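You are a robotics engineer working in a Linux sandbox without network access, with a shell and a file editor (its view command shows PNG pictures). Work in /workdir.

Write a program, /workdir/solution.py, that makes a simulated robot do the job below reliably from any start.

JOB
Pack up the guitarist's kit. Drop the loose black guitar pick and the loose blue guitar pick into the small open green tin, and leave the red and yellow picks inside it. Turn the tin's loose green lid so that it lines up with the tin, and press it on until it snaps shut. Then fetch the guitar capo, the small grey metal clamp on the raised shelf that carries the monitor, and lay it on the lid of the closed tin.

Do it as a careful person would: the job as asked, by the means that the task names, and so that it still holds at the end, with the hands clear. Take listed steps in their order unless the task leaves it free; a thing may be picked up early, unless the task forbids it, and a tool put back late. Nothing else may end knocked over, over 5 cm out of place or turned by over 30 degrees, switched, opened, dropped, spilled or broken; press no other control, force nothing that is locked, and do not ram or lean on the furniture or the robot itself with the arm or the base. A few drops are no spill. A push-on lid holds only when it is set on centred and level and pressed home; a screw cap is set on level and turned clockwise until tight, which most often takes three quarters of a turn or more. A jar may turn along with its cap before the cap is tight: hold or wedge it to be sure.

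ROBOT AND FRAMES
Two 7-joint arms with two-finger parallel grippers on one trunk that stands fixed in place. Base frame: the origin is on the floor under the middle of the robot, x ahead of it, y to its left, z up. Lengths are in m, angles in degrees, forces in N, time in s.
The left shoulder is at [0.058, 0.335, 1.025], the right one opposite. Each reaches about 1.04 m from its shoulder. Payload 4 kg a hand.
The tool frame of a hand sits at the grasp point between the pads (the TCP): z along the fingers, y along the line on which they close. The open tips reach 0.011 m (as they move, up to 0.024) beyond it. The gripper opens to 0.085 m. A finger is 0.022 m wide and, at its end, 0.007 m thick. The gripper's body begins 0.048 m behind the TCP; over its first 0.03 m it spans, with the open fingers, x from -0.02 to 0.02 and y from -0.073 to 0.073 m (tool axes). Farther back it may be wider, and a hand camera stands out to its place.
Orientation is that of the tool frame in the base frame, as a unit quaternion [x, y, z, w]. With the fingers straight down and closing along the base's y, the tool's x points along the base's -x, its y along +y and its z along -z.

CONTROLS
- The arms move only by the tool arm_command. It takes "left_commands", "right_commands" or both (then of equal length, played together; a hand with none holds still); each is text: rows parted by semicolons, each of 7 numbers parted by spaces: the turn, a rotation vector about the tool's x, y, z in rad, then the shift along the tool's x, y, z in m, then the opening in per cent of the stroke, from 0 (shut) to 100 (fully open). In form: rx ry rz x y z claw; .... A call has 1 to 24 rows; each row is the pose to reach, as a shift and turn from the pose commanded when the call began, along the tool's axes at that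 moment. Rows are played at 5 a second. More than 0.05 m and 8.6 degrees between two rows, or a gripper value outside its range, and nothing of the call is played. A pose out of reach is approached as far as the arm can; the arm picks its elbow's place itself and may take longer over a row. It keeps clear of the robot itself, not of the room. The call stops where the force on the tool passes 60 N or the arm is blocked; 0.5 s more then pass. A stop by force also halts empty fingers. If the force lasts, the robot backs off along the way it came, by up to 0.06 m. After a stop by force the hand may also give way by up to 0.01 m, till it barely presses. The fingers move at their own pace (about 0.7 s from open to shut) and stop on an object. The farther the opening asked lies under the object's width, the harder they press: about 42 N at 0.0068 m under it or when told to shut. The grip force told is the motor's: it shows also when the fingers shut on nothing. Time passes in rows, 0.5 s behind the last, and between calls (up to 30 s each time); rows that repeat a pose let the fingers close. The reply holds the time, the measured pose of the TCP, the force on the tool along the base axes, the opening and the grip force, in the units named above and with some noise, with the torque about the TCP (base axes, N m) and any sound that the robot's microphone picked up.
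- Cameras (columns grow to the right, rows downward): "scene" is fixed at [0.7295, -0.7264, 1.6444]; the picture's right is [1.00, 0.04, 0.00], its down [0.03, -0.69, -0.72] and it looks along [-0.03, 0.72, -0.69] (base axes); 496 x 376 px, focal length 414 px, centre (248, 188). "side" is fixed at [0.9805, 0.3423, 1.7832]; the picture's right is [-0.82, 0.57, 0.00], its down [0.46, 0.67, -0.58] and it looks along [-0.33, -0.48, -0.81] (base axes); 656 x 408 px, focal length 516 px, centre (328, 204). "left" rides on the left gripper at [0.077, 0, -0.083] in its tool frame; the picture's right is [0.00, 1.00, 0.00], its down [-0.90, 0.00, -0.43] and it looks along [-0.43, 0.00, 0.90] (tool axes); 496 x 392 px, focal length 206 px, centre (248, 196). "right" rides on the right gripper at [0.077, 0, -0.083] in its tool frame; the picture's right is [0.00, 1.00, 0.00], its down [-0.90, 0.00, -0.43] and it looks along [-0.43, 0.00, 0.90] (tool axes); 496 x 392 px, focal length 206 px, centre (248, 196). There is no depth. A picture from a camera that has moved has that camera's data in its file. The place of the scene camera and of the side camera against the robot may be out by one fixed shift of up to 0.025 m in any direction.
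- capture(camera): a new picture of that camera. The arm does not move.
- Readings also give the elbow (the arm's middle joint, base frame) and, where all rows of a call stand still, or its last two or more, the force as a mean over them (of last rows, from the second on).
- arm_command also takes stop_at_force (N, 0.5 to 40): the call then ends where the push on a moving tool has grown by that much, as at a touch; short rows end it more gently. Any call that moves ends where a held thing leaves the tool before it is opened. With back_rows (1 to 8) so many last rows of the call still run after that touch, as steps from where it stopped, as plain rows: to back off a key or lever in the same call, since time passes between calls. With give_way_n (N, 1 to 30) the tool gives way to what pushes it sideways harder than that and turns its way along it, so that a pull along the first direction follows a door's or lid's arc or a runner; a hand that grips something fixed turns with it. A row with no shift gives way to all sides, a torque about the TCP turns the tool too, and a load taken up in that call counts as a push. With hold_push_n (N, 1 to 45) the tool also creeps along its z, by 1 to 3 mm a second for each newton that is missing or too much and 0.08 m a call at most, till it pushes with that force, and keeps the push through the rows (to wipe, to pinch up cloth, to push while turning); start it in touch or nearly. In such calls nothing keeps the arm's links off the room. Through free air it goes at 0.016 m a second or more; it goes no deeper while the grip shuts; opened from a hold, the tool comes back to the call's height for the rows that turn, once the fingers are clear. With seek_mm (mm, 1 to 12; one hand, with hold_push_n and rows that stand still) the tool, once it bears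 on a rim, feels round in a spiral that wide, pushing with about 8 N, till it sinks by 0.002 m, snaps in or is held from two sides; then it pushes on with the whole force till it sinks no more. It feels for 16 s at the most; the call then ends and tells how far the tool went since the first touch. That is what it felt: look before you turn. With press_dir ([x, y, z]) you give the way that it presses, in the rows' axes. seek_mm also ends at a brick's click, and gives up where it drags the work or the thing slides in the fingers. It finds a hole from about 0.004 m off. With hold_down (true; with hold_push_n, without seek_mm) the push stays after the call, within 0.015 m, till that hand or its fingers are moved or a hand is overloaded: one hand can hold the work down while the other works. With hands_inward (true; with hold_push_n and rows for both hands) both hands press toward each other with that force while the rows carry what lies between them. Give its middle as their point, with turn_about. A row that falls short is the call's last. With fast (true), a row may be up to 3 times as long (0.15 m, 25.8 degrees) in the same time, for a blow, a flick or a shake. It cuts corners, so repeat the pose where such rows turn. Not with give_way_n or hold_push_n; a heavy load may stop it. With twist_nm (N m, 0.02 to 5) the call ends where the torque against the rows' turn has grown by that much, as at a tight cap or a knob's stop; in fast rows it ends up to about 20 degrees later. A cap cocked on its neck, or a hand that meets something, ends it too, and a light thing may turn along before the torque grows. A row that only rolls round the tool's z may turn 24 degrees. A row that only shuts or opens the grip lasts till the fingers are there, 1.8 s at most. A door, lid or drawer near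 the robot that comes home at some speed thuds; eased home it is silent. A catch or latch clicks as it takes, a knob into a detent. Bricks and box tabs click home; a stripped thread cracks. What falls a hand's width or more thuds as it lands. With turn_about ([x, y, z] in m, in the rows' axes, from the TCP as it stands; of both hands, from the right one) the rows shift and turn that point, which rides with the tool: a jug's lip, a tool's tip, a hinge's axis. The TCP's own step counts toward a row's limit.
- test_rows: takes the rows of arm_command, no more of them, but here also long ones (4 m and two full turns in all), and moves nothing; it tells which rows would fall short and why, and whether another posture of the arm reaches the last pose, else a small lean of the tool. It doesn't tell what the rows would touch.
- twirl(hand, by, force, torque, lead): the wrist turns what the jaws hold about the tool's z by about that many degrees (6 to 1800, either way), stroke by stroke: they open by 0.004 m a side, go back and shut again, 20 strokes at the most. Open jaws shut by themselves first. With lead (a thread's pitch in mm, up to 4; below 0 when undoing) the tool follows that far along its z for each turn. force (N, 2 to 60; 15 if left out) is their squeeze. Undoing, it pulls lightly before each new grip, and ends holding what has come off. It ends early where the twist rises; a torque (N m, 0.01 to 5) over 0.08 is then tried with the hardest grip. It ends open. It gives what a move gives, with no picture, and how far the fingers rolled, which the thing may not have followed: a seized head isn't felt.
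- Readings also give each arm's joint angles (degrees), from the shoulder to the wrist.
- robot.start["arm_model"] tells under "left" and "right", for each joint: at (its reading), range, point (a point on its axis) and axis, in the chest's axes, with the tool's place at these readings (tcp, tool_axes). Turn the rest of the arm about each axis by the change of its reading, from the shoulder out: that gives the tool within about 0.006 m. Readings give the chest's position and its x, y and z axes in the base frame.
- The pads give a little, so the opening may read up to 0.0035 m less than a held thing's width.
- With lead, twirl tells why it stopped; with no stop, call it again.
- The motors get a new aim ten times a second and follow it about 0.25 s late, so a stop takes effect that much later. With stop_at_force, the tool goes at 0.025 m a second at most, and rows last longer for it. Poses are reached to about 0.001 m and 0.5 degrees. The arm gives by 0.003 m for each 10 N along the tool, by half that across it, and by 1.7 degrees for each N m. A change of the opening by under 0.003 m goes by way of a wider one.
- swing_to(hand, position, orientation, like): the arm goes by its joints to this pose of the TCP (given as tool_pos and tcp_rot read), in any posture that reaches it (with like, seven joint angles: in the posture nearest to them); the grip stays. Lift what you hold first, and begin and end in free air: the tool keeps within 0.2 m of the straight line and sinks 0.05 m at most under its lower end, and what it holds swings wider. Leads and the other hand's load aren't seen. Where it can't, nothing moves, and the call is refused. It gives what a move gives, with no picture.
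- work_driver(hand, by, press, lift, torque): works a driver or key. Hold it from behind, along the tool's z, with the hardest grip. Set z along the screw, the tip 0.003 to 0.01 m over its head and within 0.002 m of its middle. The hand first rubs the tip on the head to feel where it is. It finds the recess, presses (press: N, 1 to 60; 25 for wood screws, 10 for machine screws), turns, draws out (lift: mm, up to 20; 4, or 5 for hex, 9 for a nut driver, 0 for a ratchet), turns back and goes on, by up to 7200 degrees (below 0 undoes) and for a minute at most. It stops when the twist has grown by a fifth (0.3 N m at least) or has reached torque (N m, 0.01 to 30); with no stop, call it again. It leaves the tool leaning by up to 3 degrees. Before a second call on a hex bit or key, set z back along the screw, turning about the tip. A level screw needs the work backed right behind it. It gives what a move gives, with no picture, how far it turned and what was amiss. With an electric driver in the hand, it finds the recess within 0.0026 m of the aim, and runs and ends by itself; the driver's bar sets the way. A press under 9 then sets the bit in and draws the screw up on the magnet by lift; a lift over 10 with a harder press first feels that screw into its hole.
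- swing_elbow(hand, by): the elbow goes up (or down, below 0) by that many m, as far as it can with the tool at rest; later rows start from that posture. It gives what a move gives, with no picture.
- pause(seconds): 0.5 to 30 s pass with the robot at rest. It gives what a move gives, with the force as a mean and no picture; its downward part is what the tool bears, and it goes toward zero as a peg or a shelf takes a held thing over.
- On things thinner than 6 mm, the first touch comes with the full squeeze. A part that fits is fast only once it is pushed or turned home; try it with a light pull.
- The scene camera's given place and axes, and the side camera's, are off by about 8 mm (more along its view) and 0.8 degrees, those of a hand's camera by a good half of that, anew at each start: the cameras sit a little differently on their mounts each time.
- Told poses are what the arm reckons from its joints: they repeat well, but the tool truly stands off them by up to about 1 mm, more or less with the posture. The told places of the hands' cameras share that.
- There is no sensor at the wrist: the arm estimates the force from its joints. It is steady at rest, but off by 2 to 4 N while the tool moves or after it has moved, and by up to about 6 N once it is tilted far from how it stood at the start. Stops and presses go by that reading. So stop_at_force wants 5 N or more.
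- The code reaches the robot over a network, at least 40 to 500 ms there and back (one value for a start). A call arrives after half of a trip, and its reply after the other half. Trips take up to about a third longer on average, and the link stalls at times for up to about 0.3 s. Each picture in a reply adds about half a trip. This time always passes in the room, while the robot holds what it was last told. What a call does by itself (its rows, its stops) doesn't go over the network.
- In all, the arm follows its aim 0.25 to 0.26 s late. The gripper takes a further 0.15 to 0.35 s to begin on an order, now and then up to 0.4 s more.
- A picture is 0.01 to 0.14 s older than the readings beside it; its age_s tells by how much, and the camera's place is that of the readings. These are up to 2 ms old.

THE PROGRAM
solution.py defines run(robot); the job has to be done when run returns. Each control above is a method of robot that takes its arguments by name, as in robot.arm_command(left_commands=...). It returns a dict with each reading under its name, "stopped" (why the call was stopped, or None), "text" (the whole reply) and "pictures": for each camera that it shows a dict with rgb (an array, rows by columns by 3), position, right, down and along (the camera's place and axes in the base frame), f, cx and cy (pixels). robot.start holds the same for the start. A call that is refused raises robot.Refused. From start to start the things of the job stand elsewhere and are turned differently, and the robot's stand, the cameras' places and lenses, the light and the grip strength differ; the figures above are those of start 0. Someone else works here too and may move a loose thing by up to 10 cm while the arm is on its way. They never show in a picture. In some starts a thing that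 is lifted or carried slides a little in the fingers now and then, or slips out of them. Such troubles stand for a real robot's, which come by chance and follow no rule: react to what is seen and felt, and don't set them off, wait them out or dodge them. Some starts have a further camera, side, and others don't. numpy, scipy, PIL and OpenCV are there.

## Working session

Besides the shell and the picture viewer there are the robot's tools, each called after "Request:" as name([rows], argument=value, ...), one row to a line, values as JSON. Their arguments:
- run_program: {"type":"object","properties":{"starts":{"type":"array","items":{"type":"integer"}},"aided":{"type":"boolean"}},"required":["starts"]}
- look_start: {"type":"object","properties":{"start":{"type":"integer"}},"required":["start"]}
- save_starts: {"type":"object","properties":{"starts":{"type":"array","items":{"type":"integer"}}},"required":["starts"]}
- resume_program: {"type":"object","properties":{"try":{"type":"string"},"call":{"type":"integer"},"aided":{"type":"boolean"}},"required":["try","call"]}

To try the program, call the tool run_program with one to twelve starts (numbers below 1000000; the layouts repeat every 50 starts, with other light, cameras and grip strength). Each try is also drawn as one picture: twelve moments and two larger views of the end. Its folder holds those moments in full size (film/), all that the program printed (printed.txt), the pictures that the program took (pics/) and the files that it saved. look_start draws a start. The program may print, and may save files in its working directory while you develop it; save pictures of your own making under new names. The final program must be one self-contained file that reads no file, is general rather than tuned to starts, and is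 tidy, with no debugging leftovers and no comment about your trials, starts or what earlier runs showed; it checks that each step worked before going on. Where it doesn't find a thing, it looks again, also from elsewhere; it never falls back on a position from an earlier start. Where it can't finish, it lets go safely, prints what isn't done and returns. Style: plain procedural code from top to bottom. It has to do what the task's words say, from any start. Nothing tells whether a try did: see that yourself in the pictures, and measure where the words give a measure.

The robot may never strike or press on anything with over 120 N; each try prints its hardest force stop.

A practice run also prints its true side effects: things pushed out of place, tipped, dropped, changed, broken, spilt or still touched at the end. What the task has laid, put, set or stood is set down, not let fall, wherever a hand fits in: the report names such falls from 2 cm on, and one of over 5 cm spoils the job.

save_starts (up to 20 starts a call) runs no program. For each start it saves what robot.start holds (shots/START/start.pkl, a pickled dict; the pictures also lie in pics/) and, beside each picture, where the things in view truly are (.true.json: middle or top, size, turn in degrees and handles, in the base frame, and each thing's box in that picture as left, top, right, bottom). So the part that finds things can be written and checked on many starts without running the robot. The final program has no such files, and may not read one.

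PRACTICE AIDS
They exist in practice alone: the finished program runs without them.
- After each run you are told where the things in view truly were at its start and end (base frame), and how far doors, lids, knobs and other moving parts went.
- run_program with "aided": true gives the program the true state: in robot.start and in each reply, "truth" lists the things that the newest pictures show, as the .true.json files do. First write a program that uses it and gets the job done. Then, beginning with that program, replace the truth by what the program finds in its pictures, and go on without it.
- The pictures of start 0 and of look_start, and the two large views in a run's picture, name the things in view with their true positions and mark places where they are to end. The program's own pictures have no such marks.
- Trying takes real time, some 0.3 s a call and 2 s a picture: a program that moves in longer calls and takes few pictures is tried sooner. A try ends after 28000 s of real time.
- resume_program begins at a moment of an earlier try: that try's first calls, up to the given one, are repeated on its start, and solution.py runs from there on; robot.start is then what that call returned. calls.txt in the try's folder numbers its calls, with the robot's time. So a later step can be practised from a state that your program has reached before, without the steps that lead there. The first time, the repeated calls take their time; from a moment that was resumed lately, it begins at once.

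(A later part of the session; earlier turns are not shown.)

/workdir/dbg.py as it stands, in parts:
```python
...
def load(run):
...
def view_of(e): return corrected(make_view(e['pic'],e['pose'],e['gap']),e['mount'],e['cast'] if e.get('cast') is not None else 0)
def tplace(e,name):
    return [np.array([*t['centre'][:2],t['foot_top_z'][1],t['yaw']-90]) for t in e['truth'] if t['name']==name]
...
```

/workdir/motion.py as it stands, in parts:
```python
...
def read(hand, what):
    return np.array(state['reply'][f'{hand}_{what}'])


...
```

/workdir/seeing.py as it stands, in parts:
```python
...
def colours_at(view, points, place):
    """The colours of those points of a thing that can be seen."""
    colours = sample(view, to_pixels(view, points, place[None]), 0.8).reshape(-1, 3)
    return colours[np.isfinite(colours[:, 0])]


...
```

```bash
cd /workdir; cat seeing.py; cat fake.py; cat dbg.py; cat t19.py; cat sm.py; cat tr.sh
```

```text
# ---------------------------------------------------------------- pictures

def make_view(picture, tool, gap):
    """A picture as brightness, greenness and blueness, with its camera in the frame of the tool."""
    red, green, blue = np.log(picture['rgb'].astype(np.float32) + 8).transpose(2, 0, 1)
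    axes = np.column_stack([picture['right'], picture['down'], picture['along']])
    return {'image': np.dstack([(red + green + blue) / 3, green - red, blue - green]), 'hidden': 0, 'smooth': {},
            'f': picture['f'], 'centre': np.array([picture['cx'], picture['cy']]) - 0.5, 'tool': tool, 'gap': gap,
            'eye': tool[1].T @ (np.array(picture['position']) - tool[0]), 'axes': tool[1].T @ axes}


def project(view, points):
    """Pixels of points given in the tool frame."""
    rel = (points - view['eye']) @ view['axes']
    return view['centre'] + view['f'] * rel[..., :2] / np.maximum(rel[..., 2:], 0.001)


def to_pixels(view, points, places):
    """Pixels of a thing's points (along it, to its left and maybe up) for each of several places."""
    x, y, z, heading = (column.reshape(-1, *[1] * (points.ndim - 1)) for column in np.transpose(places))
    cos, sin = np.cos(np.radians(heading)), np.sin(np.radians(heading))
    along, left, up = points[..., 0], points[..., 1], points[..., 2:].sum(axis=-1)
    world = np.stack([x + cos * along - sin * left, y + sin * along + cos * left, z + up], axis=-1)
    return project(view, (world - view['tool'][0]) @ view['tool'][1])


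def sample(view, pixels, blur):
    """The smoothed picture at these pixels; NaN where it shows nothing."""
    if blur not in view['smooth']:
        view['smooth'][blur] = cv2.GaussianBlur(view['image'], (0, 0), blur) + view['hidden']
    flat = np.clip(pixels, -9, 9999).reshape(len(pixels), -1, 2).astype(np.float32)
    values = cv2.remap(view['smooth'][blur], flat, None, cv2.INTER_LINEAR, borderValue=(np.nan,) * 3)
    return values.reshape(*pixels.shape[:-1], 3)


def hide(view, pixels):
    """Leaves the area spanned by these pixels out of a view."""
    hull = cv2.convexHull(np.round(pixels).astype(np.int32).reshape(-1, 2))
    covered = cv2.dilate(cv2.fillConvexPoly(np.zeros(view['image'].shape[:2], np.uint8), hull, 1), np.ones((5, 5)))
    view.update(hidden=view['hidden'] + np.where(covered, np.nan, 0).astype(np.float32)[..., None], smooth={})


def hide_gripper(view):
    tip, half = tip_length(view['gap']), view['gap'] / 2
    pad = [(x, half + out, tip - back) for x in (-0.011, 0.011) for out, back in ((0, 0), (0.008, 0), (0.015, 0.009), (0, 0.038), (0.02, 0.038))]
    links = [(x, y, z) for x in (-0.014, 0.02) for y, z in ((half + 0.002, tip - 0.036), (half + 0.031, tip - 0.038), (0.074, -0.07), (0.005, -0.09))]
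    body = [(x, y, z) for x, z in ((0.02, -0.055), (0.04, -0.08)) for y in (0, 0.04)]
    for part in (pad, links, body):
        for side in (-1, 1):
            hide(view, project(view, np.array(part) * [1, side, 1]))


def pieces(corners, length):
    """Cuts the line through these corners into pieces of about this length."""
    cuts = [np.linspace(a, b, 1 + max(1, round(np.linalg.norm(b - a) / length))) for a, b in zip(corners, corners[1:])]
    return np.concatenate([np.stack([cut[:-1], cut[1:]], axis=1) for cut in cuts])


def edge_steps(view, ends, blur):
    """Colour on the left minus colour on the right of line pieces, given by their ends in pixels."""
    along = ends[..., 1:, :] - ends[..., :1, :]
    left = along[..., ::-1] * [1, -1] / (np.linalg.norm(along, axis=-1, keepdims=True) + 1e-9) * max(1, blur)
    line = ends[..., :1, :] + along * np.linspace(0.1, 0.9, 5)[:, None]
    return (sample(view, line + left, blur) - sample(view, line - left, blur)).mean(axis=-2)


def any_contrast(steps):
    return np.linalg.norm(steps * [10, 20, 10], axis=-1)


def green_contrast(steps):
    return np.maximum(steps[..., 1], 0) * 30


def box_contrast(steps):
    """Mostly green against the ground; where the metal mirrors the desk, any edge has to do."""
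    return green_contrast(steps) + any_contrast(steps) / 3


def edge_score(strengths):
    return np.nan_to_num(np.log1p(strengths ** 2), nan=0.7).mean(axis=-1)


def best_fit(score, middle, spans, steps):
    """The numbers that score best: a grid on the blurred picture, then ever finer ones on the sharp picture."""
    steps = np.array(steps, float)
    counts = np.round(np.array(spans) / steps)
    for blur in (1.6, 0.8, 0.8, 0.8, 0.8, 0.8):
        lines = [mid + step * np.arange(-count, count + 1) for mid, step, count in zip(middle, steps, counts)]
        grid = np.stack(np.meshgrid(*lines), axis=-1).reshape(-1, len(lines))
        scores = np.concatenate([score(grid[first:first + 2000], blur) for first in range(0, len(grid), 2000)])
        middle, steps, counts = grid[scores.argmax()], steps * 0.5, np.minimum(counts, 2)
    return middle


def pad_edges(gap):
    """The visible edges of the finger pads, in the tool frame."""
    edges = (((10.4, 7, 0.8), (10.4, 1.5, 0.8), 3), ((8, 0, 0.8), (-8, 0, 0.8), 8), ((-10.4, 0, 4), (-10.4, 0, 34), 8),
             ((10.4, 7.7, 3), (10.4, 7.7, 34), 11), ((10.4, 2.2, 3), (10.4, 2.2, 34), 11))
    millimetres = np.concatenate([pieces(np.array([a, b]), length) for a, b, length in edges])
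    one = millimetres * [0.001, 0.001, -0.001] + [0, gap / 2, tip_length(gap)]
    return np.concatenate([one, one * [1, -1, 1]])


def fit_mount(views):
    """Shift and roll of a hand's camera on its mount, from where the finger pads appear."""
    def score(mounts, blur):
        total = 0
        for view in views:
            pixels = project(view, pad_edges(view['gap']) - mounts[:, None, None, :3]) - view['centre']
            pixels += np.radians(mounts[:, 3, None, None, None]) * pixels[..., ::-1] * [1, -1]
            total += edge_score(np.linalg.norm(8 * edge_steps(view, view['centre'] + pixels, blur), axis=-1))
        return total
    rough = best_fit(score, np.zeros(4), (0.016, 0.016, 0.018, 0), (0.0012, 0.0012, 0.002, 1))
    return best_fit(score, rough, (0.002, 0.002, 0.003, 1.6), (0.001, 0.001, 0.0015, 0.8))


def fit_cast(views):
    """The colour cast of a hand's camera, from the wood of the desk."""
    colours = np.concatenate([from_above(view, DESK, ((0.52, 0.9), (-0.05, 0.32)))[1] for view in views])
    return np.float32([0, *(np.nanmedian(colours[..., 1:], axis=(0, 1)) - WOOD)])


def corrected(view, mount, cast):
    """The view as a camera without these faults would give it, with the gripper left out."""
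    turn = Rotation.from_rotvec([0, 0, np.radians(mount[3])]).as_matrix()
    view = dict(view, eye=view['eye'] + mount[:3], axes=view['axes'] @ turn, image=view['image'] - cast)
    hide_gripper(view)
    return view


# ---------------------------------------------------------------- finding things

def rectangle(size):
    return pieces(np.array([(1, 1), (-1, 1), (-1, -1), (1, -1), (1, 1)]) * size[:2] / 2, 0.008)


def pick_outline():
    arcs = (((0.0096, 0), 0.0031, (-66, 0, 66)), ((-0.0088, 0.0072), 0.0039, (66, 123, 180)), ((-0.0088, -0.0072), 0.0039, (180, 237, 294)))
    corners = [middle + 1.06 * radius * unit(angle)[:2] for middle, radius, angles in arcs for angle in angles]
    return pieces(np.array(corners + corners[:1]), 0.006)


def capo_outline(upright):
    """Edges of the capo's bar, frame and blocks. Overturned, it shows its whole frame and lies aslant on a block."""
    lines = [([(-7, 33), (-7, -31), (-3, -35.5), (3, -35.5), (7, -31), (7, 33), (5, 35.5), (-5, 35.5), (-7, 33)], 0 if upright else -16)]
    if upright:
        lines += [([(9, -36.5), (22, -36.5), (31, -32), (36, -23)], -6), ([(12, -28), (24, -27)], -6),
                  ([(37, 28), (41, 0)], -6), ([(27, 28), (31, 0)], -6), ([(25, 29), (39, 29), (39, 44), (25, 44), (25, 29)], 2),
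                  ([(20, -18), (36, -18), (36, -2), (20, -2), (20, -18)], 7)]
    else:
        lines += [([(9, -36.5), (22, -36.5), (31, -32), (36, -23), (41, 0), (36, 28)], -8),
                  ([(12, -28), (22, -28), (27, -22), (31, 0), (27, 28)], -8), ([(23, 29), (23, 44), (35, 44)], -8)]
    edges = np.concatenate([pieces(np.array([(*corner, up) for corner in corners]) / 1000, 0.012) for corners, up in lines])
    if not upright:
        edges = (edges + [0, 0, BAR[2]]) * [1, -1, -1] @ Rotation.from_euler('y', 21, degrees=True).as_matrix() + 0.003 * UP
    return edges - [CAPO_MIDDLE, 0, 0]


def silhouette(view, outline, height, places):
    """An upright thing's outline in pixels: its top edge, or its foot where a wall shows."""
    top, foot = to_pixels(view, outline, places), to_pixels(view, outline, places - np.array([0, 0, height, 0]))
    along, down = top[..., 1, :] - top[..., 0, :], foot[..., 0, :] - top[..., 0, :]
    return np.where((along[..., 0] * down[..., 1] > along[..., 1] * down[..., 0])[..., None, None], foot, top)


def fit_outline(view, outline, height, contrast, guess, spans, steps):
    """The place near the guess where the outline lies best on edges, and the colour steps along it."""
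    def steps_at(places, blur):
        return edge_steps(view, silhouette(view, outline, height, places), blur)
    place = best_fit(lambda places, blur: edge_score(contrast(steps_at(places, blur))), guess, spans, steps)
    return place, steps_at(place[None], 1.6)[0]


def from_above(view, z, area):
    """The view on a level plane: grid points (x, y) over the area and their colours."""
    points = np.stack(np.meshgrid(np.arange(*area[0], CELL), np.arange(*area[1], CELL), indexing='ij'), axis=-1)
    return points, sample(view, to_pixels(view, points, [[0, 0, z, 0]])[0], 0.8)


def blurred(values, reach):
    """Local mean of a map over what is known of it."""
    known = cv2.GaussianBlur(np.isfinite(values).astype(np.float32), (0, 0), reach / CELL)
    return cv2.GaussianBlur(np.nan_to_num(values).astype(np.float32), (0, 0), reach / CELL) / np.maximum(known, 0.2)


def peaks(points, strength, least, spacing, count):
    """What a grid holds at the highest local maxima of a map."""
    strength = np.nan_to_num(strength).astype(np.float32)
    top = (strength >= cv2.dilate(strength, np.ones((round(2 * spacing / CELL) + 1,) * 2))) & (strength > least)
    return points[top][np.argsort(-strength[top])[:count]]


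def colours_at(view, points, place):
    """The colours of those points of a thing that can be seen."""
    colours = sample(view, to_pixels(view, points, place[None]), 0.8).reshape(-1, 3)
    return colours[np.isfinite(colours[:, 0])]


def sharp_edges(view, outline, place):
    return any_contrast(edge_steps(view, to_pixels(view, outline, place[None]), 0.8))[0]


def find_picks(view, z, area, least):
    """The black and blue picks that a view shows at this height, as (quality, name, place)."""
    outline, found = pick_outline(), []
    points, colours = from_above(view, z, area)
    spots = (blurred(colours, 0.003) - blurred(colours, 0.011)) * np.isfinite(colours)
    for seed in [seed for cue in (-spots[..., 0], spots[..., 1] + spots[..., 2]) for seed in peaks(points, cue, 0.08, 0.009, 40)]:
        place, steps = fit_outline(view, outline, 0, any_contrast, [*seed, z, 0], (0.006, 0.006, 0, 60), (0.002, 0.002, 1, 12))
        if np.mean(any_contrast(steps) > 0.7) < 0.7:
            continue
        # The outline nearly repeats every third of a turn about its centroid.
        turned = [place + [*(0.0026 * (unit(place[3] + turn) - unit(place[3]))), turn] for turn in (0, 120, -120)]
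        fits = [fit_outline(view, outline, 0, any_contrast, guess, (0.002, 0.002, 0, 8), (0.001, 0.001, 1, 4)) for guess in turned]
        place, steps = max(fits, key=lambda fit: edge_score(sharp_edges(view, outline, fit[0])))
        inside, around = (colours_at(view, np.multiply.outer(scales, outline), place) for scales in ((0.2, 0.45, 0.7), (1.5, 1.7)))
        if np.isnan(steps).mean() > 0.15 or min(len(inside), len(around)) < 10 or not area[0][0] < place[0] < area[0][1]:
            continue
        colour, ground = np.median(inside, axis=0), np.median(around, axis=0)
        unevenness = np.percentile(any_contrast(inside - colour), 80) + np.median(any_contrast(around - ground))
        quality = np.nanpercentile(any_contrast(steps), 15) / (unevenness + 0.3)
        if colour[1] > 0.15 or (colour[0] > ground[0] and colour[2] > 0):
            found.append((quality, 'blue', place))
        elif colour[1] > -0.35 and colour[2] > -0.55 and colour[0] < ground[0] + 0.1:
            found.append((quality, 'black', place))
    return [pick for pick in found if pick[0] > least]


def fit_box(view, name, guess, spans, steps, least_seen, slope=(0, 0)):
    """The green box near a guess, as a list of one (quality, name, place) or of none."""
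    outline = rectangle(SIZES[name])
    place, steps = fit_outline(view, np.dstack([outline, outline @ slope]), SIZES[name][2], box_contrast, guess, spans, steps)
    seen, good, green = np.isfinite(steps[:, 1]).mean(), (box_contrast(steps) > 1.3).mean(), (green_contrast(steps) > 1.3).mean()
    return [(good, name, place)] if seen > least_seen and good > 0.84 * seen and green > 0.55 * seen else []


def find_boxes(view):
    """The open tin, told by its red and yellow picks, and the lid or the closed tin."""
    points, colours = from_above(view, DESK + 0.012, np.add(WORK_AREA, (-0.06, 0.02)))
    known = np.isfinite(colours[..., 1])
    if known.mean() < 0.01:
        return []
    vivid = blurred(np.maximum(-colours[..., 1], -colours[..., 2]), 0.003) > 0.55
    green = blurred(colours[..., 1], 0.002) > np.percentile(colours[known, 1], 35) + 0.13
    found = []
    for seed in peaks(points, blurred(known & (green | vivid), 0.018), 0.45, 0.03, 6):
        name = 'tin' if (known & vivid)[np.linalg.norm(points - seed, axis=-1) < 0.038].any() else state['cover']
        box = fit_box(view, name, [*seed, DESK + SIZES[name][2], 0], (0.024, 0.024, 0, 90), (0.003, 0.003, 1, 5), 0.65)
        if not box and state['cover'] == 'lid' and state['lid_handled']:
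            for z, slope in LID_RESTS:
                box += fit_box(view, 'lid', [*seed, DESK + z, 0], (0.032, 0.032, 0, 90), (0.004, 0.004, 1, 6), 0.65, slope)
        found += box
    return found


def key_patches(view):
    """The points (x, y) of each large bluish and busy patch on the desk."""
    points, colours = from_above(view, KEYS, WORK_AREA)
    busy = blurred(abs(colours[..., 0] - blurred(colours[..., 0], 0.004)), 0.008) > 0.13
    keys = busy & (blurred(colours[..., 2], 0.004) > -0.05) & (blurred(colours[..., 1], 0.004) < 0.04)
    count, labels = cv2.connectedComponents(cv2.morphologyEx(keys.astype(np.uint8), cv2.MORPH_OPEN, np.ones((21, 21))))
    patches = [points[labels == label] for label in range(1, count)]
    return [patch for patch in patches if len(patch) * CELL ** 2 > 0.006]


def find_keyboard(views):
    """The keyboard, of which the left end shows, as a list of one (place, size) or of none."""
    patches = [patch for view in views for patch in key_patches(view)]
    if not patches:
        return []
    patch = max(patches, key=len)
    (near, _), (far, left) = patch.min(axis=0), patch.max(axis=0)
    return [(np.array([(near + far) / 2, left - KEYBOARD_LENGTH / 2, KEYS, 0]), (far - near, KEYBOARD_LENGTH))]


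def outline_guesses(view, outline, plain, z, area):
    """Places where an outline lies on edges and the plain points lie on none, out of a whole area and all headings."""
    points, colours = from_above(view, z, area)
    slope_x, slope_y = np.gradient(cv2.GaussianBlur(colours, (0, 0), 0.7), axis=(0, 1))
    edges = [np.log1p(np.minimum(any_contrast(2 * (slope_y * x - slope_x * y)), 3) ** 2) for x, y, _ in map(unit, range(0, 180, 10))]
    edges = [np.pad(cv2.GaussianBlur(np.nan_to_num(edge, nan=0.7).astype(np.float32), (0, 0), 0.8), 45) for edge in edges]
    rows, columns = points.shape[:2]
    totals = np.zeros((72, rows, columns), np.float32)
    for turn, total in enumerate(totals):
        axes = np.array([unit(5 * turn)[:2], unit(5 * turn + 90)[:2]])
        terms = [((a + b) / 2, np.degrees(np.arctan2(*(b - a)[::-1])), 1) for a, b in outline[..., :2] @ axes]
        for point, direction, weight in terms + [(point, 5 * turn, -1) for point in plain @ axes]:
            row, column = np.round(point / CELL).astype(int) + 45
            total += weight * edges[round(direction / 10) % 18][row:row + rows, column:column + columns]
    places = np.dstack([points, np.full((rows, columns), z), 5 * totals.argmax(axis=0)])
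    return peaks(places, totals.max(axis=0), 0.85 * len(outline), 0.008, 16)


def find_capo(view, z, area, least=1.52):
    """The capo with its bar's top at this height. Its heading is from the bar to the frame; a fifth number is 1 if it is upright."""
    bar = np.array([(across - CAPO_MIDDLE, along) for across in (-0.003, 0, 0.003) for along in np.linspace(-0.028, 0.028, 29)])
    dim, found = np.median(view['image'][..., 0]) - 0.6, []
    for upright in (True,) if z > SHELF else (True, False):
        outline = capo_outline(upright)
        lever = np.linspace((0.0165, 0, -0.006), (0.0125, 0.028, -0.006), 15) * ([1, 1, 1] if upright else [1, -1, -1.2])
        for guess in outline_guesses(view, outline, bar[29:58:2], z, area):
            place, _ = fit_outline(view, outline, 0, any_contrast, guess, (0.004, 0.004, 0, 4), (0.002, 0.002, 1, 2))
            colours, on_lever = colours_at(view, bar, place), colours_at(view, lever, place)
            if len(colours) < 40 or len(on_lever) < 4:
                continue
            grey = np.median(colours, axis=0)
            smooth = np.percentile(abs(np.diff(colours[:, 0])), 80) < 0.2 and abs(np.diff(on_lever[:, 0])).mean() < 0.123
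            just_keys = on_keys(place, 0.01) and (grey[0] < dim or np.median(on_lever[:, 2]) > 0.15)
            quality = edge_score(np.minimum(sharp_edges(view, outline, place), 3))
            if quality > least and smooth and -0.2 < grey[1] < 0.01 and grey[2] > -0.3 and not just_keys:
                found.append((quality + 0.1 * upright, 'capo', np.append(place, upright)))
    return found


def best(found, name):
    """The place of the surest sighting of a thing, or None."""
    sightings = [sighting for sighting in found if sighting[1] == name]
    return max(sightings, key=lambda sighting: sighting[0])[2] if sightings else None
import pickle,sys
np.set_printoptions(precision=4,suppress=True,linewidth=200)
LOG=[]; TXT=open('trace.txt','w')
def say(*a): print(*a,file=TXT,flush=True)
def trace(hand,goal,options):
    r=state['reply']; ax=goal[1]; az=np.degrees(np.arctan2(ax[0,1],-ax[1,1])); goal=np.array([*goal[0],az,np.degrees(np.arctan2(ax[:,2]@unit(az),-ax[2,2]))])
    if r.get('truth'): state['truth']=r['truth']
    extra=[l for l in r['text'].split('\n') if not l.startswith(('left','right','chest','time','stopped'))]
    st=r['stopped'] and ('TOUCH' if 'as much as was asked' in r['stopped'] else r['stopped'][:110])
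    say('  %s t=%.0f'%(hand[0],r['time']),goal[:3],'%.0f %.0f'%tuple(goal[3:]),'err',((read(hand,'tool_pos')-goal[:3])*1000).round(1),'F',r[hand+'_force'],'g',r[hand+'_finger_gap'],r[hand+'_finger_force'],st or '',extra or '',{k:v for k,v in options.items() if k!='press_dir'} or '','J',[round(a) for a in r[hand+'_joint angles']])
def log_view(hand,picture,reply):
    if 'heard' in reply.get('text',''): say('CAPTURE HEARD',reply['text'])
    f=sys._getframe(2); tag=f.f_code.co_name
    if tag=='look': tag=f.f_back.f_code.co_name
    LOG.append(dict(pic=picture,hand=hand,tag=tag,gap=float(read(hand,'finger_gap')),force=float(read(hand,'finger_force')),pose=tool_pose(hand),truth=state.get('truth'),mount=state[hand].get('mount'),cast=state[hand].get('cast'),places={k:v.copy() for k,v in state['places'].items()}))
    say('LOOK',len(LOG)-1,hand,tag)
def report(seen):
    for n,p in seen.items():
        msg=''
        ts=[t for t in state.get('truth') or [] if t['name']=={'tin':'pick tin','lid':'tin lid','closed tin':'tin lid','capo':'guitar capo'}.get(n,'guitar pick')]
        if ts and p is not None:
            t=min(ts,key=lambda t:apart(t['centre'],p)); pick=t['name']=='guitar pick'
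            msg='off %s z %.1f turn %.1f tilt %s'%(((p[:2]-t['centre'][:2])*1000).round(1),(p[2]-t['foot_top_z'][1])*1000,wrap(p[3]-t['yaw']+(90 if pick else -90),360 if pick or n=='capo' else 180),t['tilt'])
        say('   saw',n,p,msg)
def dump(): pickle.dump(LOG,open('log.pkl','wb'))
exec(open('/workdir/solution.py').read().replace("open('trace.txt','w')","open('/dev/null','w')"))
from PIL import Image
import glob
state.update(cover='lid',places={},keyboard=[],loose=[],no_capo=[]); state['lid_handled']=False
def load(run):
    L=pickle.load(open(glob.glob('/workdir/runs/%s/log.pkl'%run.split('/')[-1])[0],'rb'))
    for hand in ('left','right'):
        S=[e for e in L if e['tag']=='survey' and e['hand']==hand][:3]
        M=[e['mount'] for e in L if e['hand']==hand and e.get('mount') is not None]
        if not S: continue
        own=[make_view(e['pic'],e['pose'],e['gap']) for e in S]
        m=M[0] if M else fit_mount(own); c=fit_cast([corrected(v,m,0) for v in own])
        for e in L:
            if e['hand']==hand: e['mount']=m; e['cast']=c
    return L
def view_of(e): return corrected(make_view(e['pic'],e['pose'],e['gap']),e['mount'],e['cast'] if e.get('cast') is not None else 0)
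def tplace(e,name):
    return [np.array([*t['centre'][:2],t['foot_top_z'][1],t['yaw']-90]) for t in e['truth'] if t['name']==name]
def draw(e,v,items,k=2):
    im=cv2.resize(e['pic']['rgb'],None,fx=k,fy=k,interpolation=cv2.INTER_CUBIC).copy()
    for outline,place,col in items:
        for a,b in to_pixels(v,outline,np.array(place)[None])[0]: cv2.line(im,tuple(((a+.5)*k).astype(int)),tuple(((b+.5)*k).astype(int)),col,1)
    return im
exec(open('/workdir/dbg.py').read())
import sys
L=load(sys.argv[1])
ims=[L[int(i)]['pic']['rgb'] for i in sys.argv[2:]]
while len(ims)%3: ims.append(ims[0]*0)
im=np.vstack([np.hstack(ims[i:i+3]) for i in range(0,len(ims),3)])
im=(255*(im/255.)**0.7).astype(np.uint8)
Image.fromarray(im).save('v/a.png')
#!/usr/bin/env python3
# short summary of traces
import sys,glob,re
for d in sorted(glob.glob('/workdir/runs/%s'%sys.argv[1]),key=lambda d:(d.split('/')[-1][:3],int(d.split('start')[-1]))):
    try: L=open(d+'/trace.txt').read().split('\n')
    except Exception as e: print(d,e); continue
    t=[re.search(r't=(\d+)',l) for l in L]; t=[int(m.group(1)) for m in t if m]
    ev=[]
    for l in L:
        w=l.split()
        if not w: continue
        if w[0]=='PINCH': ev.append('p'+w[1][:3]+('+' if w[-1]=='True' else '-'))
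        elif w[0]=='CARRIED': ev.append('c'+('+' if w[-1]=='True' else '-'))
        elif w[0]=='SEARCH': ev.append('S:'+w[1] if not(w[1]=='capo' and w[2]=='None') else 'Sh')
        elif w[0]=='LID': ev.append('L' if w[1] not in('False','None') else 'L0')
        elif w[0]=='SEAT': ev.append('s')
        elif w[0]=='SNAP': ev.append('snap'+('+' if w[-1]=='True' else '-'))
        elif w[0]=='CAPO': ev.append('C')
        elif w[0]=='LAID': ev.append('laid'+('+' if w[-1]=='True' else '-'))
        elif w[0]=='NUDGE': ev.append('N')
    print(d.split('/')[-1],'t=%d'%t[-1],'looks',sum(l.startswith('LOOK') for l in L),' '.join(ev),'|',open(d+'/printed.txt').read().strip().split('\n')[-1][:100])
#!/bin/sh
sed 's/np.float64//g; s/{.stop_at_force.: \([0-9]*\)}/s\1/; s/; the commanded pose is now the measured one//; s/err \[[^]]*\]//; s/stopped in row/row/' | cut -c1-${1:-170}
```

```bash
cd /workdir; grep -n "LID\|LOOK\|saw\|SEARCH\|SNAP\|heard" runs/064_start85/trace.txt | sed -n 20,120p | cut -c1-200; python3 t19.py 064_start85 18 19 20 21 22 23 24 25 26
```

```text
60:   saw blue [ 0.846   0.1314  0.8212 19.375 ] off [1.  0.4] z 0.2 turn 0.4 tilt 0
70:LOOK 11 left pinch
71:   saw blue [ 0.8436  0.1317  0.8212 18.75  ] off [-0.4 -0.3] z 0.2 turn -0.2 tilt 0
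79:LOOK 12 left pinch
80:   saw blue [ 0.8437  0.1315  0.8212 17.125 ] off [-0.3  0.5] z 0.2 turn 0.1 tilt 0
94:LOOK 13 left stow_pick
95:   saw blue [ 0.6875  0.0448  0.8212 53.5   ] off [ 0.5 -0.2] z 0.2 turn -0.5 tilt 0
97:LOOK 14 left pinch
98:   saw blue [ 0.6878  0.0441  0.8212 54.375 ] off [ 0.8 -0.9] z 0.2 turn 0.4 tilt 0
106:LOOK 15 left bring_to_tin
107:   saw tin [ 0.5389 -0.048   0.84   23.0938] off [-0.1  1. ] z 0.0 turn 0.1 tilt 0
114:LOOK 16 left stow_pick
115:   saw tin [ 0.5386 -0.0485  0.84   23.5938] off [-0.4  0.5] z 0.0 turn 0.6 tilt 0
117:LID ('left', np.float64(-0.15625), np.float64(23.59375), 12)
120:LOOK 17 left inspect
121:   saw tin [ 0.5402 -0.0481  0.84   23.2812] off [1.2 0.9] z 0.0 turn 0.3 tilt 0
125:LOOK 18 left inspect
126:   saw lid [0.6312 0.1997 0.828  0.    ] off [ 1.2 -0.3] z 1.0 turn 0.0 tilt 0
134:SEARCH lid
139:LOOK 19 right lookouts
140:   saw tin [ 0.518  -0.0153  0.84   25.9375] off [-21.   33.7] z 0.0 turn 2.9 tilt 0
142:LOOK 20 right lookouts
143:   saw lid [ 0.518  -0.0164  0.841  26.25  ] off [ 4.  -0.4] z -15.0 turn 4.2 tilt 23
144:LID ('right', np.float64(26.25), np.float64(25.9375), 12)
147:LOOK 21 right inspect
148:SEARCH lid
151:LOOK 22 right lookouts
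152:   saw tin [ 0.5179 -0.0154  0.84   26.25  ] off [-21.1  33.6] z 0.0 turn 3.2 tilt 0
154:LOOK 23 right lookouts
155:   saw lid [ 0.5148 -0.0175  0.841  26.25  ] off [ 0.8 -1.5] z -15.0 turn 4.2 tilt 23
163:SEARCH lid
165:LOOK 24 right lookouts
166:   saw tin [ 0.5161 -0.0138  0.84   27.1875] off [-22.9  35.2] z 0.0 turn 4.2 tilt 0
168:LOOK 25 right lookouts
169:   saw lid [ 0.509  -0.0147  0.828  21.1875] off [-3.  -0.7] z -27.0 turn -2.8 tilt 22
170:LID ('right', np.float64(21.1875), np.float64(27.1875), 12)
173:LOOK 26 right inspect
174:   saw lid [ 0.513  -0.0156  0.828  24.75  ] off [ 1.  -1.6] z -27.0 turn 0.8 tilt 22
181:SEARCH lid
182:  r t=256 [ 0.47  -0.03   0.955] 0 25 err [ 0.2 -0.1  0.1] F [-3.0, -2.0, -1.9] g 0.0852 0.0  ['heard: thud']  J [29, 23, -24, 103, 42, 46, -77]
183:LOOK 27 right lookouts
184:   saw tin [ 0.5404 -0.0483  0.84   22.9688] off [1.4 0.7] z 0.0 turn -0.0 tilt 0
186:LOOK 28 right lookouts
187:   saw tin [ 0.5396 -0.0492  0.84   23.4375] off [ 0.6 -0.2] z 0.0 turn 0.4 tilt 0
190:LOOK 29 left lookouts
191:   saw tin [ 0.5389 -0.051   0.84   23.125 ] off [-0.1 -2. ] z 0.0 turn 0.1 tilt 0
194:LOOK 30 right lookouts
195:   saw tin [ 0.5407 -0.0466  0.84   24.375 ] off [1.7 2.4] z 0.0 turn 1.4 tilt 0
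197:LOOK 31 right lookouts
200:LOOK 32 left lookouts
202:LOOK 33 left lookouts
204:LOOK 34 left lookouts
207:LOOK 35 right lookouts
210:LOOK 36 left lookouts
213:LOOK 37 right lookouts
214:   saw lid [ 0.735  -0.4203  0.841  -0.9375] off [ 340.  -455.3] z 834.0 turn 25.1 tilt 180
215:LID ('right', np.float64(-0.9375), np.float64(24.375), 12)
218:LOOK 38 right inspect
219:SEARCH lid
222:LOOK 39 right lookouts
223:   saw lid [ 0.7346 -0.4211  0.841  -0.5625] off [ 339.6 -456.1] z 834.0 turn 25.4 tilt 180
228:  r t=337 [ 0.748  -0.4208  0.8449] -1 12 err [ 0.8 -0.7  2.7] F [0.2, 0.5, 3.1] g 0.0552 0.0  ['heard: click, click, click, click']  J [-6, 54, 5, 58, -7, 56, 11]
231:SEARCH lid
233:LOOK 40 right lookouts
234:   saw lid [ 0.7239 -0.43    0.841  89.625 ] off [ 328.9 -465. ] z 834.0 turn -64.4 tilt 180
235:LID ('right', np.float64(269.625), np.float64(24.375), 12)
238:LOOK 41 right inspect
239:SEARCH lid
242:LOOK 42 right lookouts
243:   saw lid [ 0.7535 -0.419   0.841  -0.375 ] off [ 358.5 -454. ] z 834.0 turn 25.6 tilt 180
244:LID ('right', np.float64(-0.375), np.float64(24.375), 12)
247:LOOK 43 right inspect
248:SEARCH lid
251:LOOK 44 right lookouts
253:LOOK 45 right lookouts
254:   saw lid [ 0.7698 -0.4215  0.828  -0.5625] off [ 374.8 -456.5] z 821.0 turn 25.4 tilt 180
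255:LID ('right', np.float64(-0.5625), np.float64(24.375), 12)
258:LOOK 46 right inspect
259:   saw tin [ 0.5389 -0.0478  0.84   23.4375] off [-0.1  1.2] z 0.0 turn 0.4 tilt 0
263:LOOK 47 right inspect
264:SEARCH lid
267:LOOK 48 right lookouts
269:LOOK 49 right lookouts
270:   saw lid [ 0.7443 -0.4214  0.828  -0.4688] off [ 349.3 -456.4] z 821.0 turn 25.5 tilt 180
271:LID ('right', np.float64(-0.46875), np.float64(23.4375), 12)
274:LOOK 50 right inspect
275:   saw tin [ 0.5391 -0.0478  0.84   22.8125] off [0.1 1.2] z 0.0 turn -0.2 tilt 0
279:LOOK 51 right inspect
280:SEARCH lid
283:LOOK 52 right lookouts
284:   saw lid [ 0.7545 -0.4191  0.848  -0.5625] off [ 359.5 -454.1] z 841.0 turn 25.4 tilt 180
285:LID ('right', np.float64(-0.5625), np.float64(22.8125), 12)
287:LOOK 53 right inspect
288:   saw lid [ 0.7446 -0.4054  0.847  89.8125] off [ 349.6 -440.4] z 840.0 turn -64.2 tilt 180
289:LID ('right', np.float64(269.8125), np.float64(22.8125), 12)
291:LOOK 54 right inspect
292:SEARCH lid
294:LOOK 55 right lookouts
295:   saw lid [ 0.7546 -0.419   0.848   2.25  ] off [ 359.6 -454. ] z 841.0 turn 28.2 tilt 180
296:LID ('right', np.float64(2.25), np.float64(22.8125), 12)
298:LOOK 56 right inspect
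```

View /workdir/v/a.png

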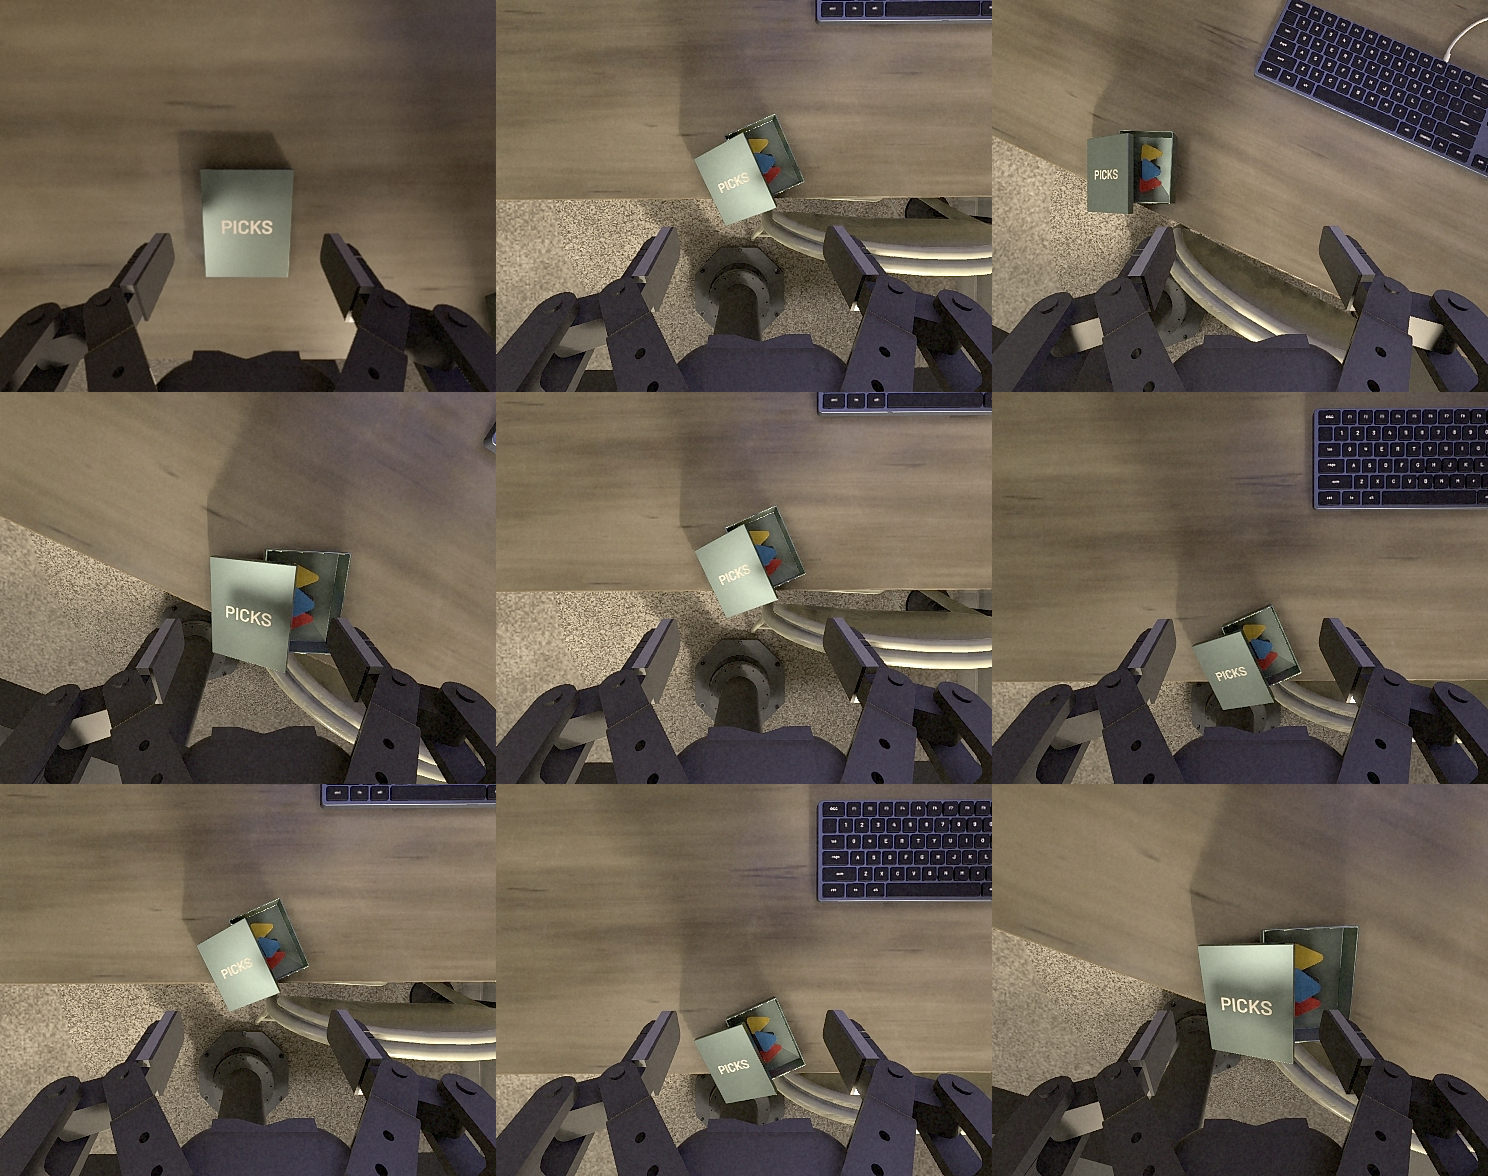

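```bash
cd /workdir; python3 t19.py 064_start85 37 39 40 42 45 53; cat > t43.py <<'E'
exec(open('/workdir/dbg.py').read())
import sys
rows=[]
grid=np.array([(a,b) for a in np.linspace(-.034,.034,24) for b in np.linspace(-.025,.025,18)])
for d in sorted(glob.glob('/workdir/runs/06[4]*')+glob.glob('/workdir/runs/05[0-4]*')):
    try: L=load(d)
    except Exception as e: continue
    out=[]
    for e in L:
        if e.get('mount') is None or not e.get('truth'): continue
        for p in tplace(e,'tin lid'):
            if p[2]<0.8: continue
            v=view_of(e); c=colours_at(v,grid,p)
            if len(c)<300: continue
            m=np.median(c,axis=0); out.append((m[1],m[2],np.median(abs(np.diff(c[:,0])))))
    if out:
        o=np.array(out); rows+=out
        print(d.split('/')[-1],len(o),o.min(0).round(2),o.max(0).round(2))
o=np.array(rows); print(np.percentile(o,[0,1,5,50,95,99,100],axis=0).round(3))
L=load('064_start85')
for i,p in ((37,[0.735,-0.4203,0.841,-1]),(39,[0.7346,-0.4211,0.841,0]),(40,[0.7239,-0.43,0.841,89.6]),(42,[0.7535,-0.419,0.841,0]),(45,[0.7698,-0.4215,0.828,0]),(53,[0.7446,-0.4054,0.847,89.8])):
    c=colours_at(view_of(L[i]),grid,np.array(p)); print(i,np.median(c,axis=0).round(2),np.median(abs(np.diff(c[:,0]))).round(3))
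E
python3 t43.py | tail -22
```

```text
064_start116 15 [-0.06 -0.25  0.01] [0.07 0.06 0.17]
064_start117 14 [-0.07 -0.22  0.01] [0.08 0.15 0.15]
064_start128 10 [-0.06 -0.24  0.01] [0.07 0.07 0.08]
064_start151 14 [-0.05 -0.24  0.01] [0.06 0.05 0.08]
064_start83 13 [-0.05 -0.24  0.01] [0.08 0.07 0.12]
064_start84 12 [-0.06 -0.24  0.01] [0.08 0.08 0.17]
064_start85 14 [ 0.05 -0.24  0.01] [0.08 0.06 0.04]
064_start87 10 [-0.05 -0.24  0.02] [0.07 0.06 0.11]
064_start89 12 [-0.06 -0.24  0.01] [0.08 0.06 0.09]
[[-0.07  -0.252  0.007]
 [-0.067 -0.249  0.007]
 [-0.055 -0.239  0.008]
 [ 0.052 -0.175  0.019]
 [ 0.076  0.063  0.091]
 [ 0.077  0.156  0.165]
 [ 0.077  0.166  0.172]]
37 [ 3.96 -0.01  0.48] 0.042
39 [ 4.26 -0.01  0.48] 0.048
40 [ 4.06 -0.01  0.48] 0.055
42 [ 3.92 -0.01  0.48] 0.061
45 [ 3.7  -0.05  0.3 ] 0.082
53 [ 3.66 -0.03  0.08] 0.081
```

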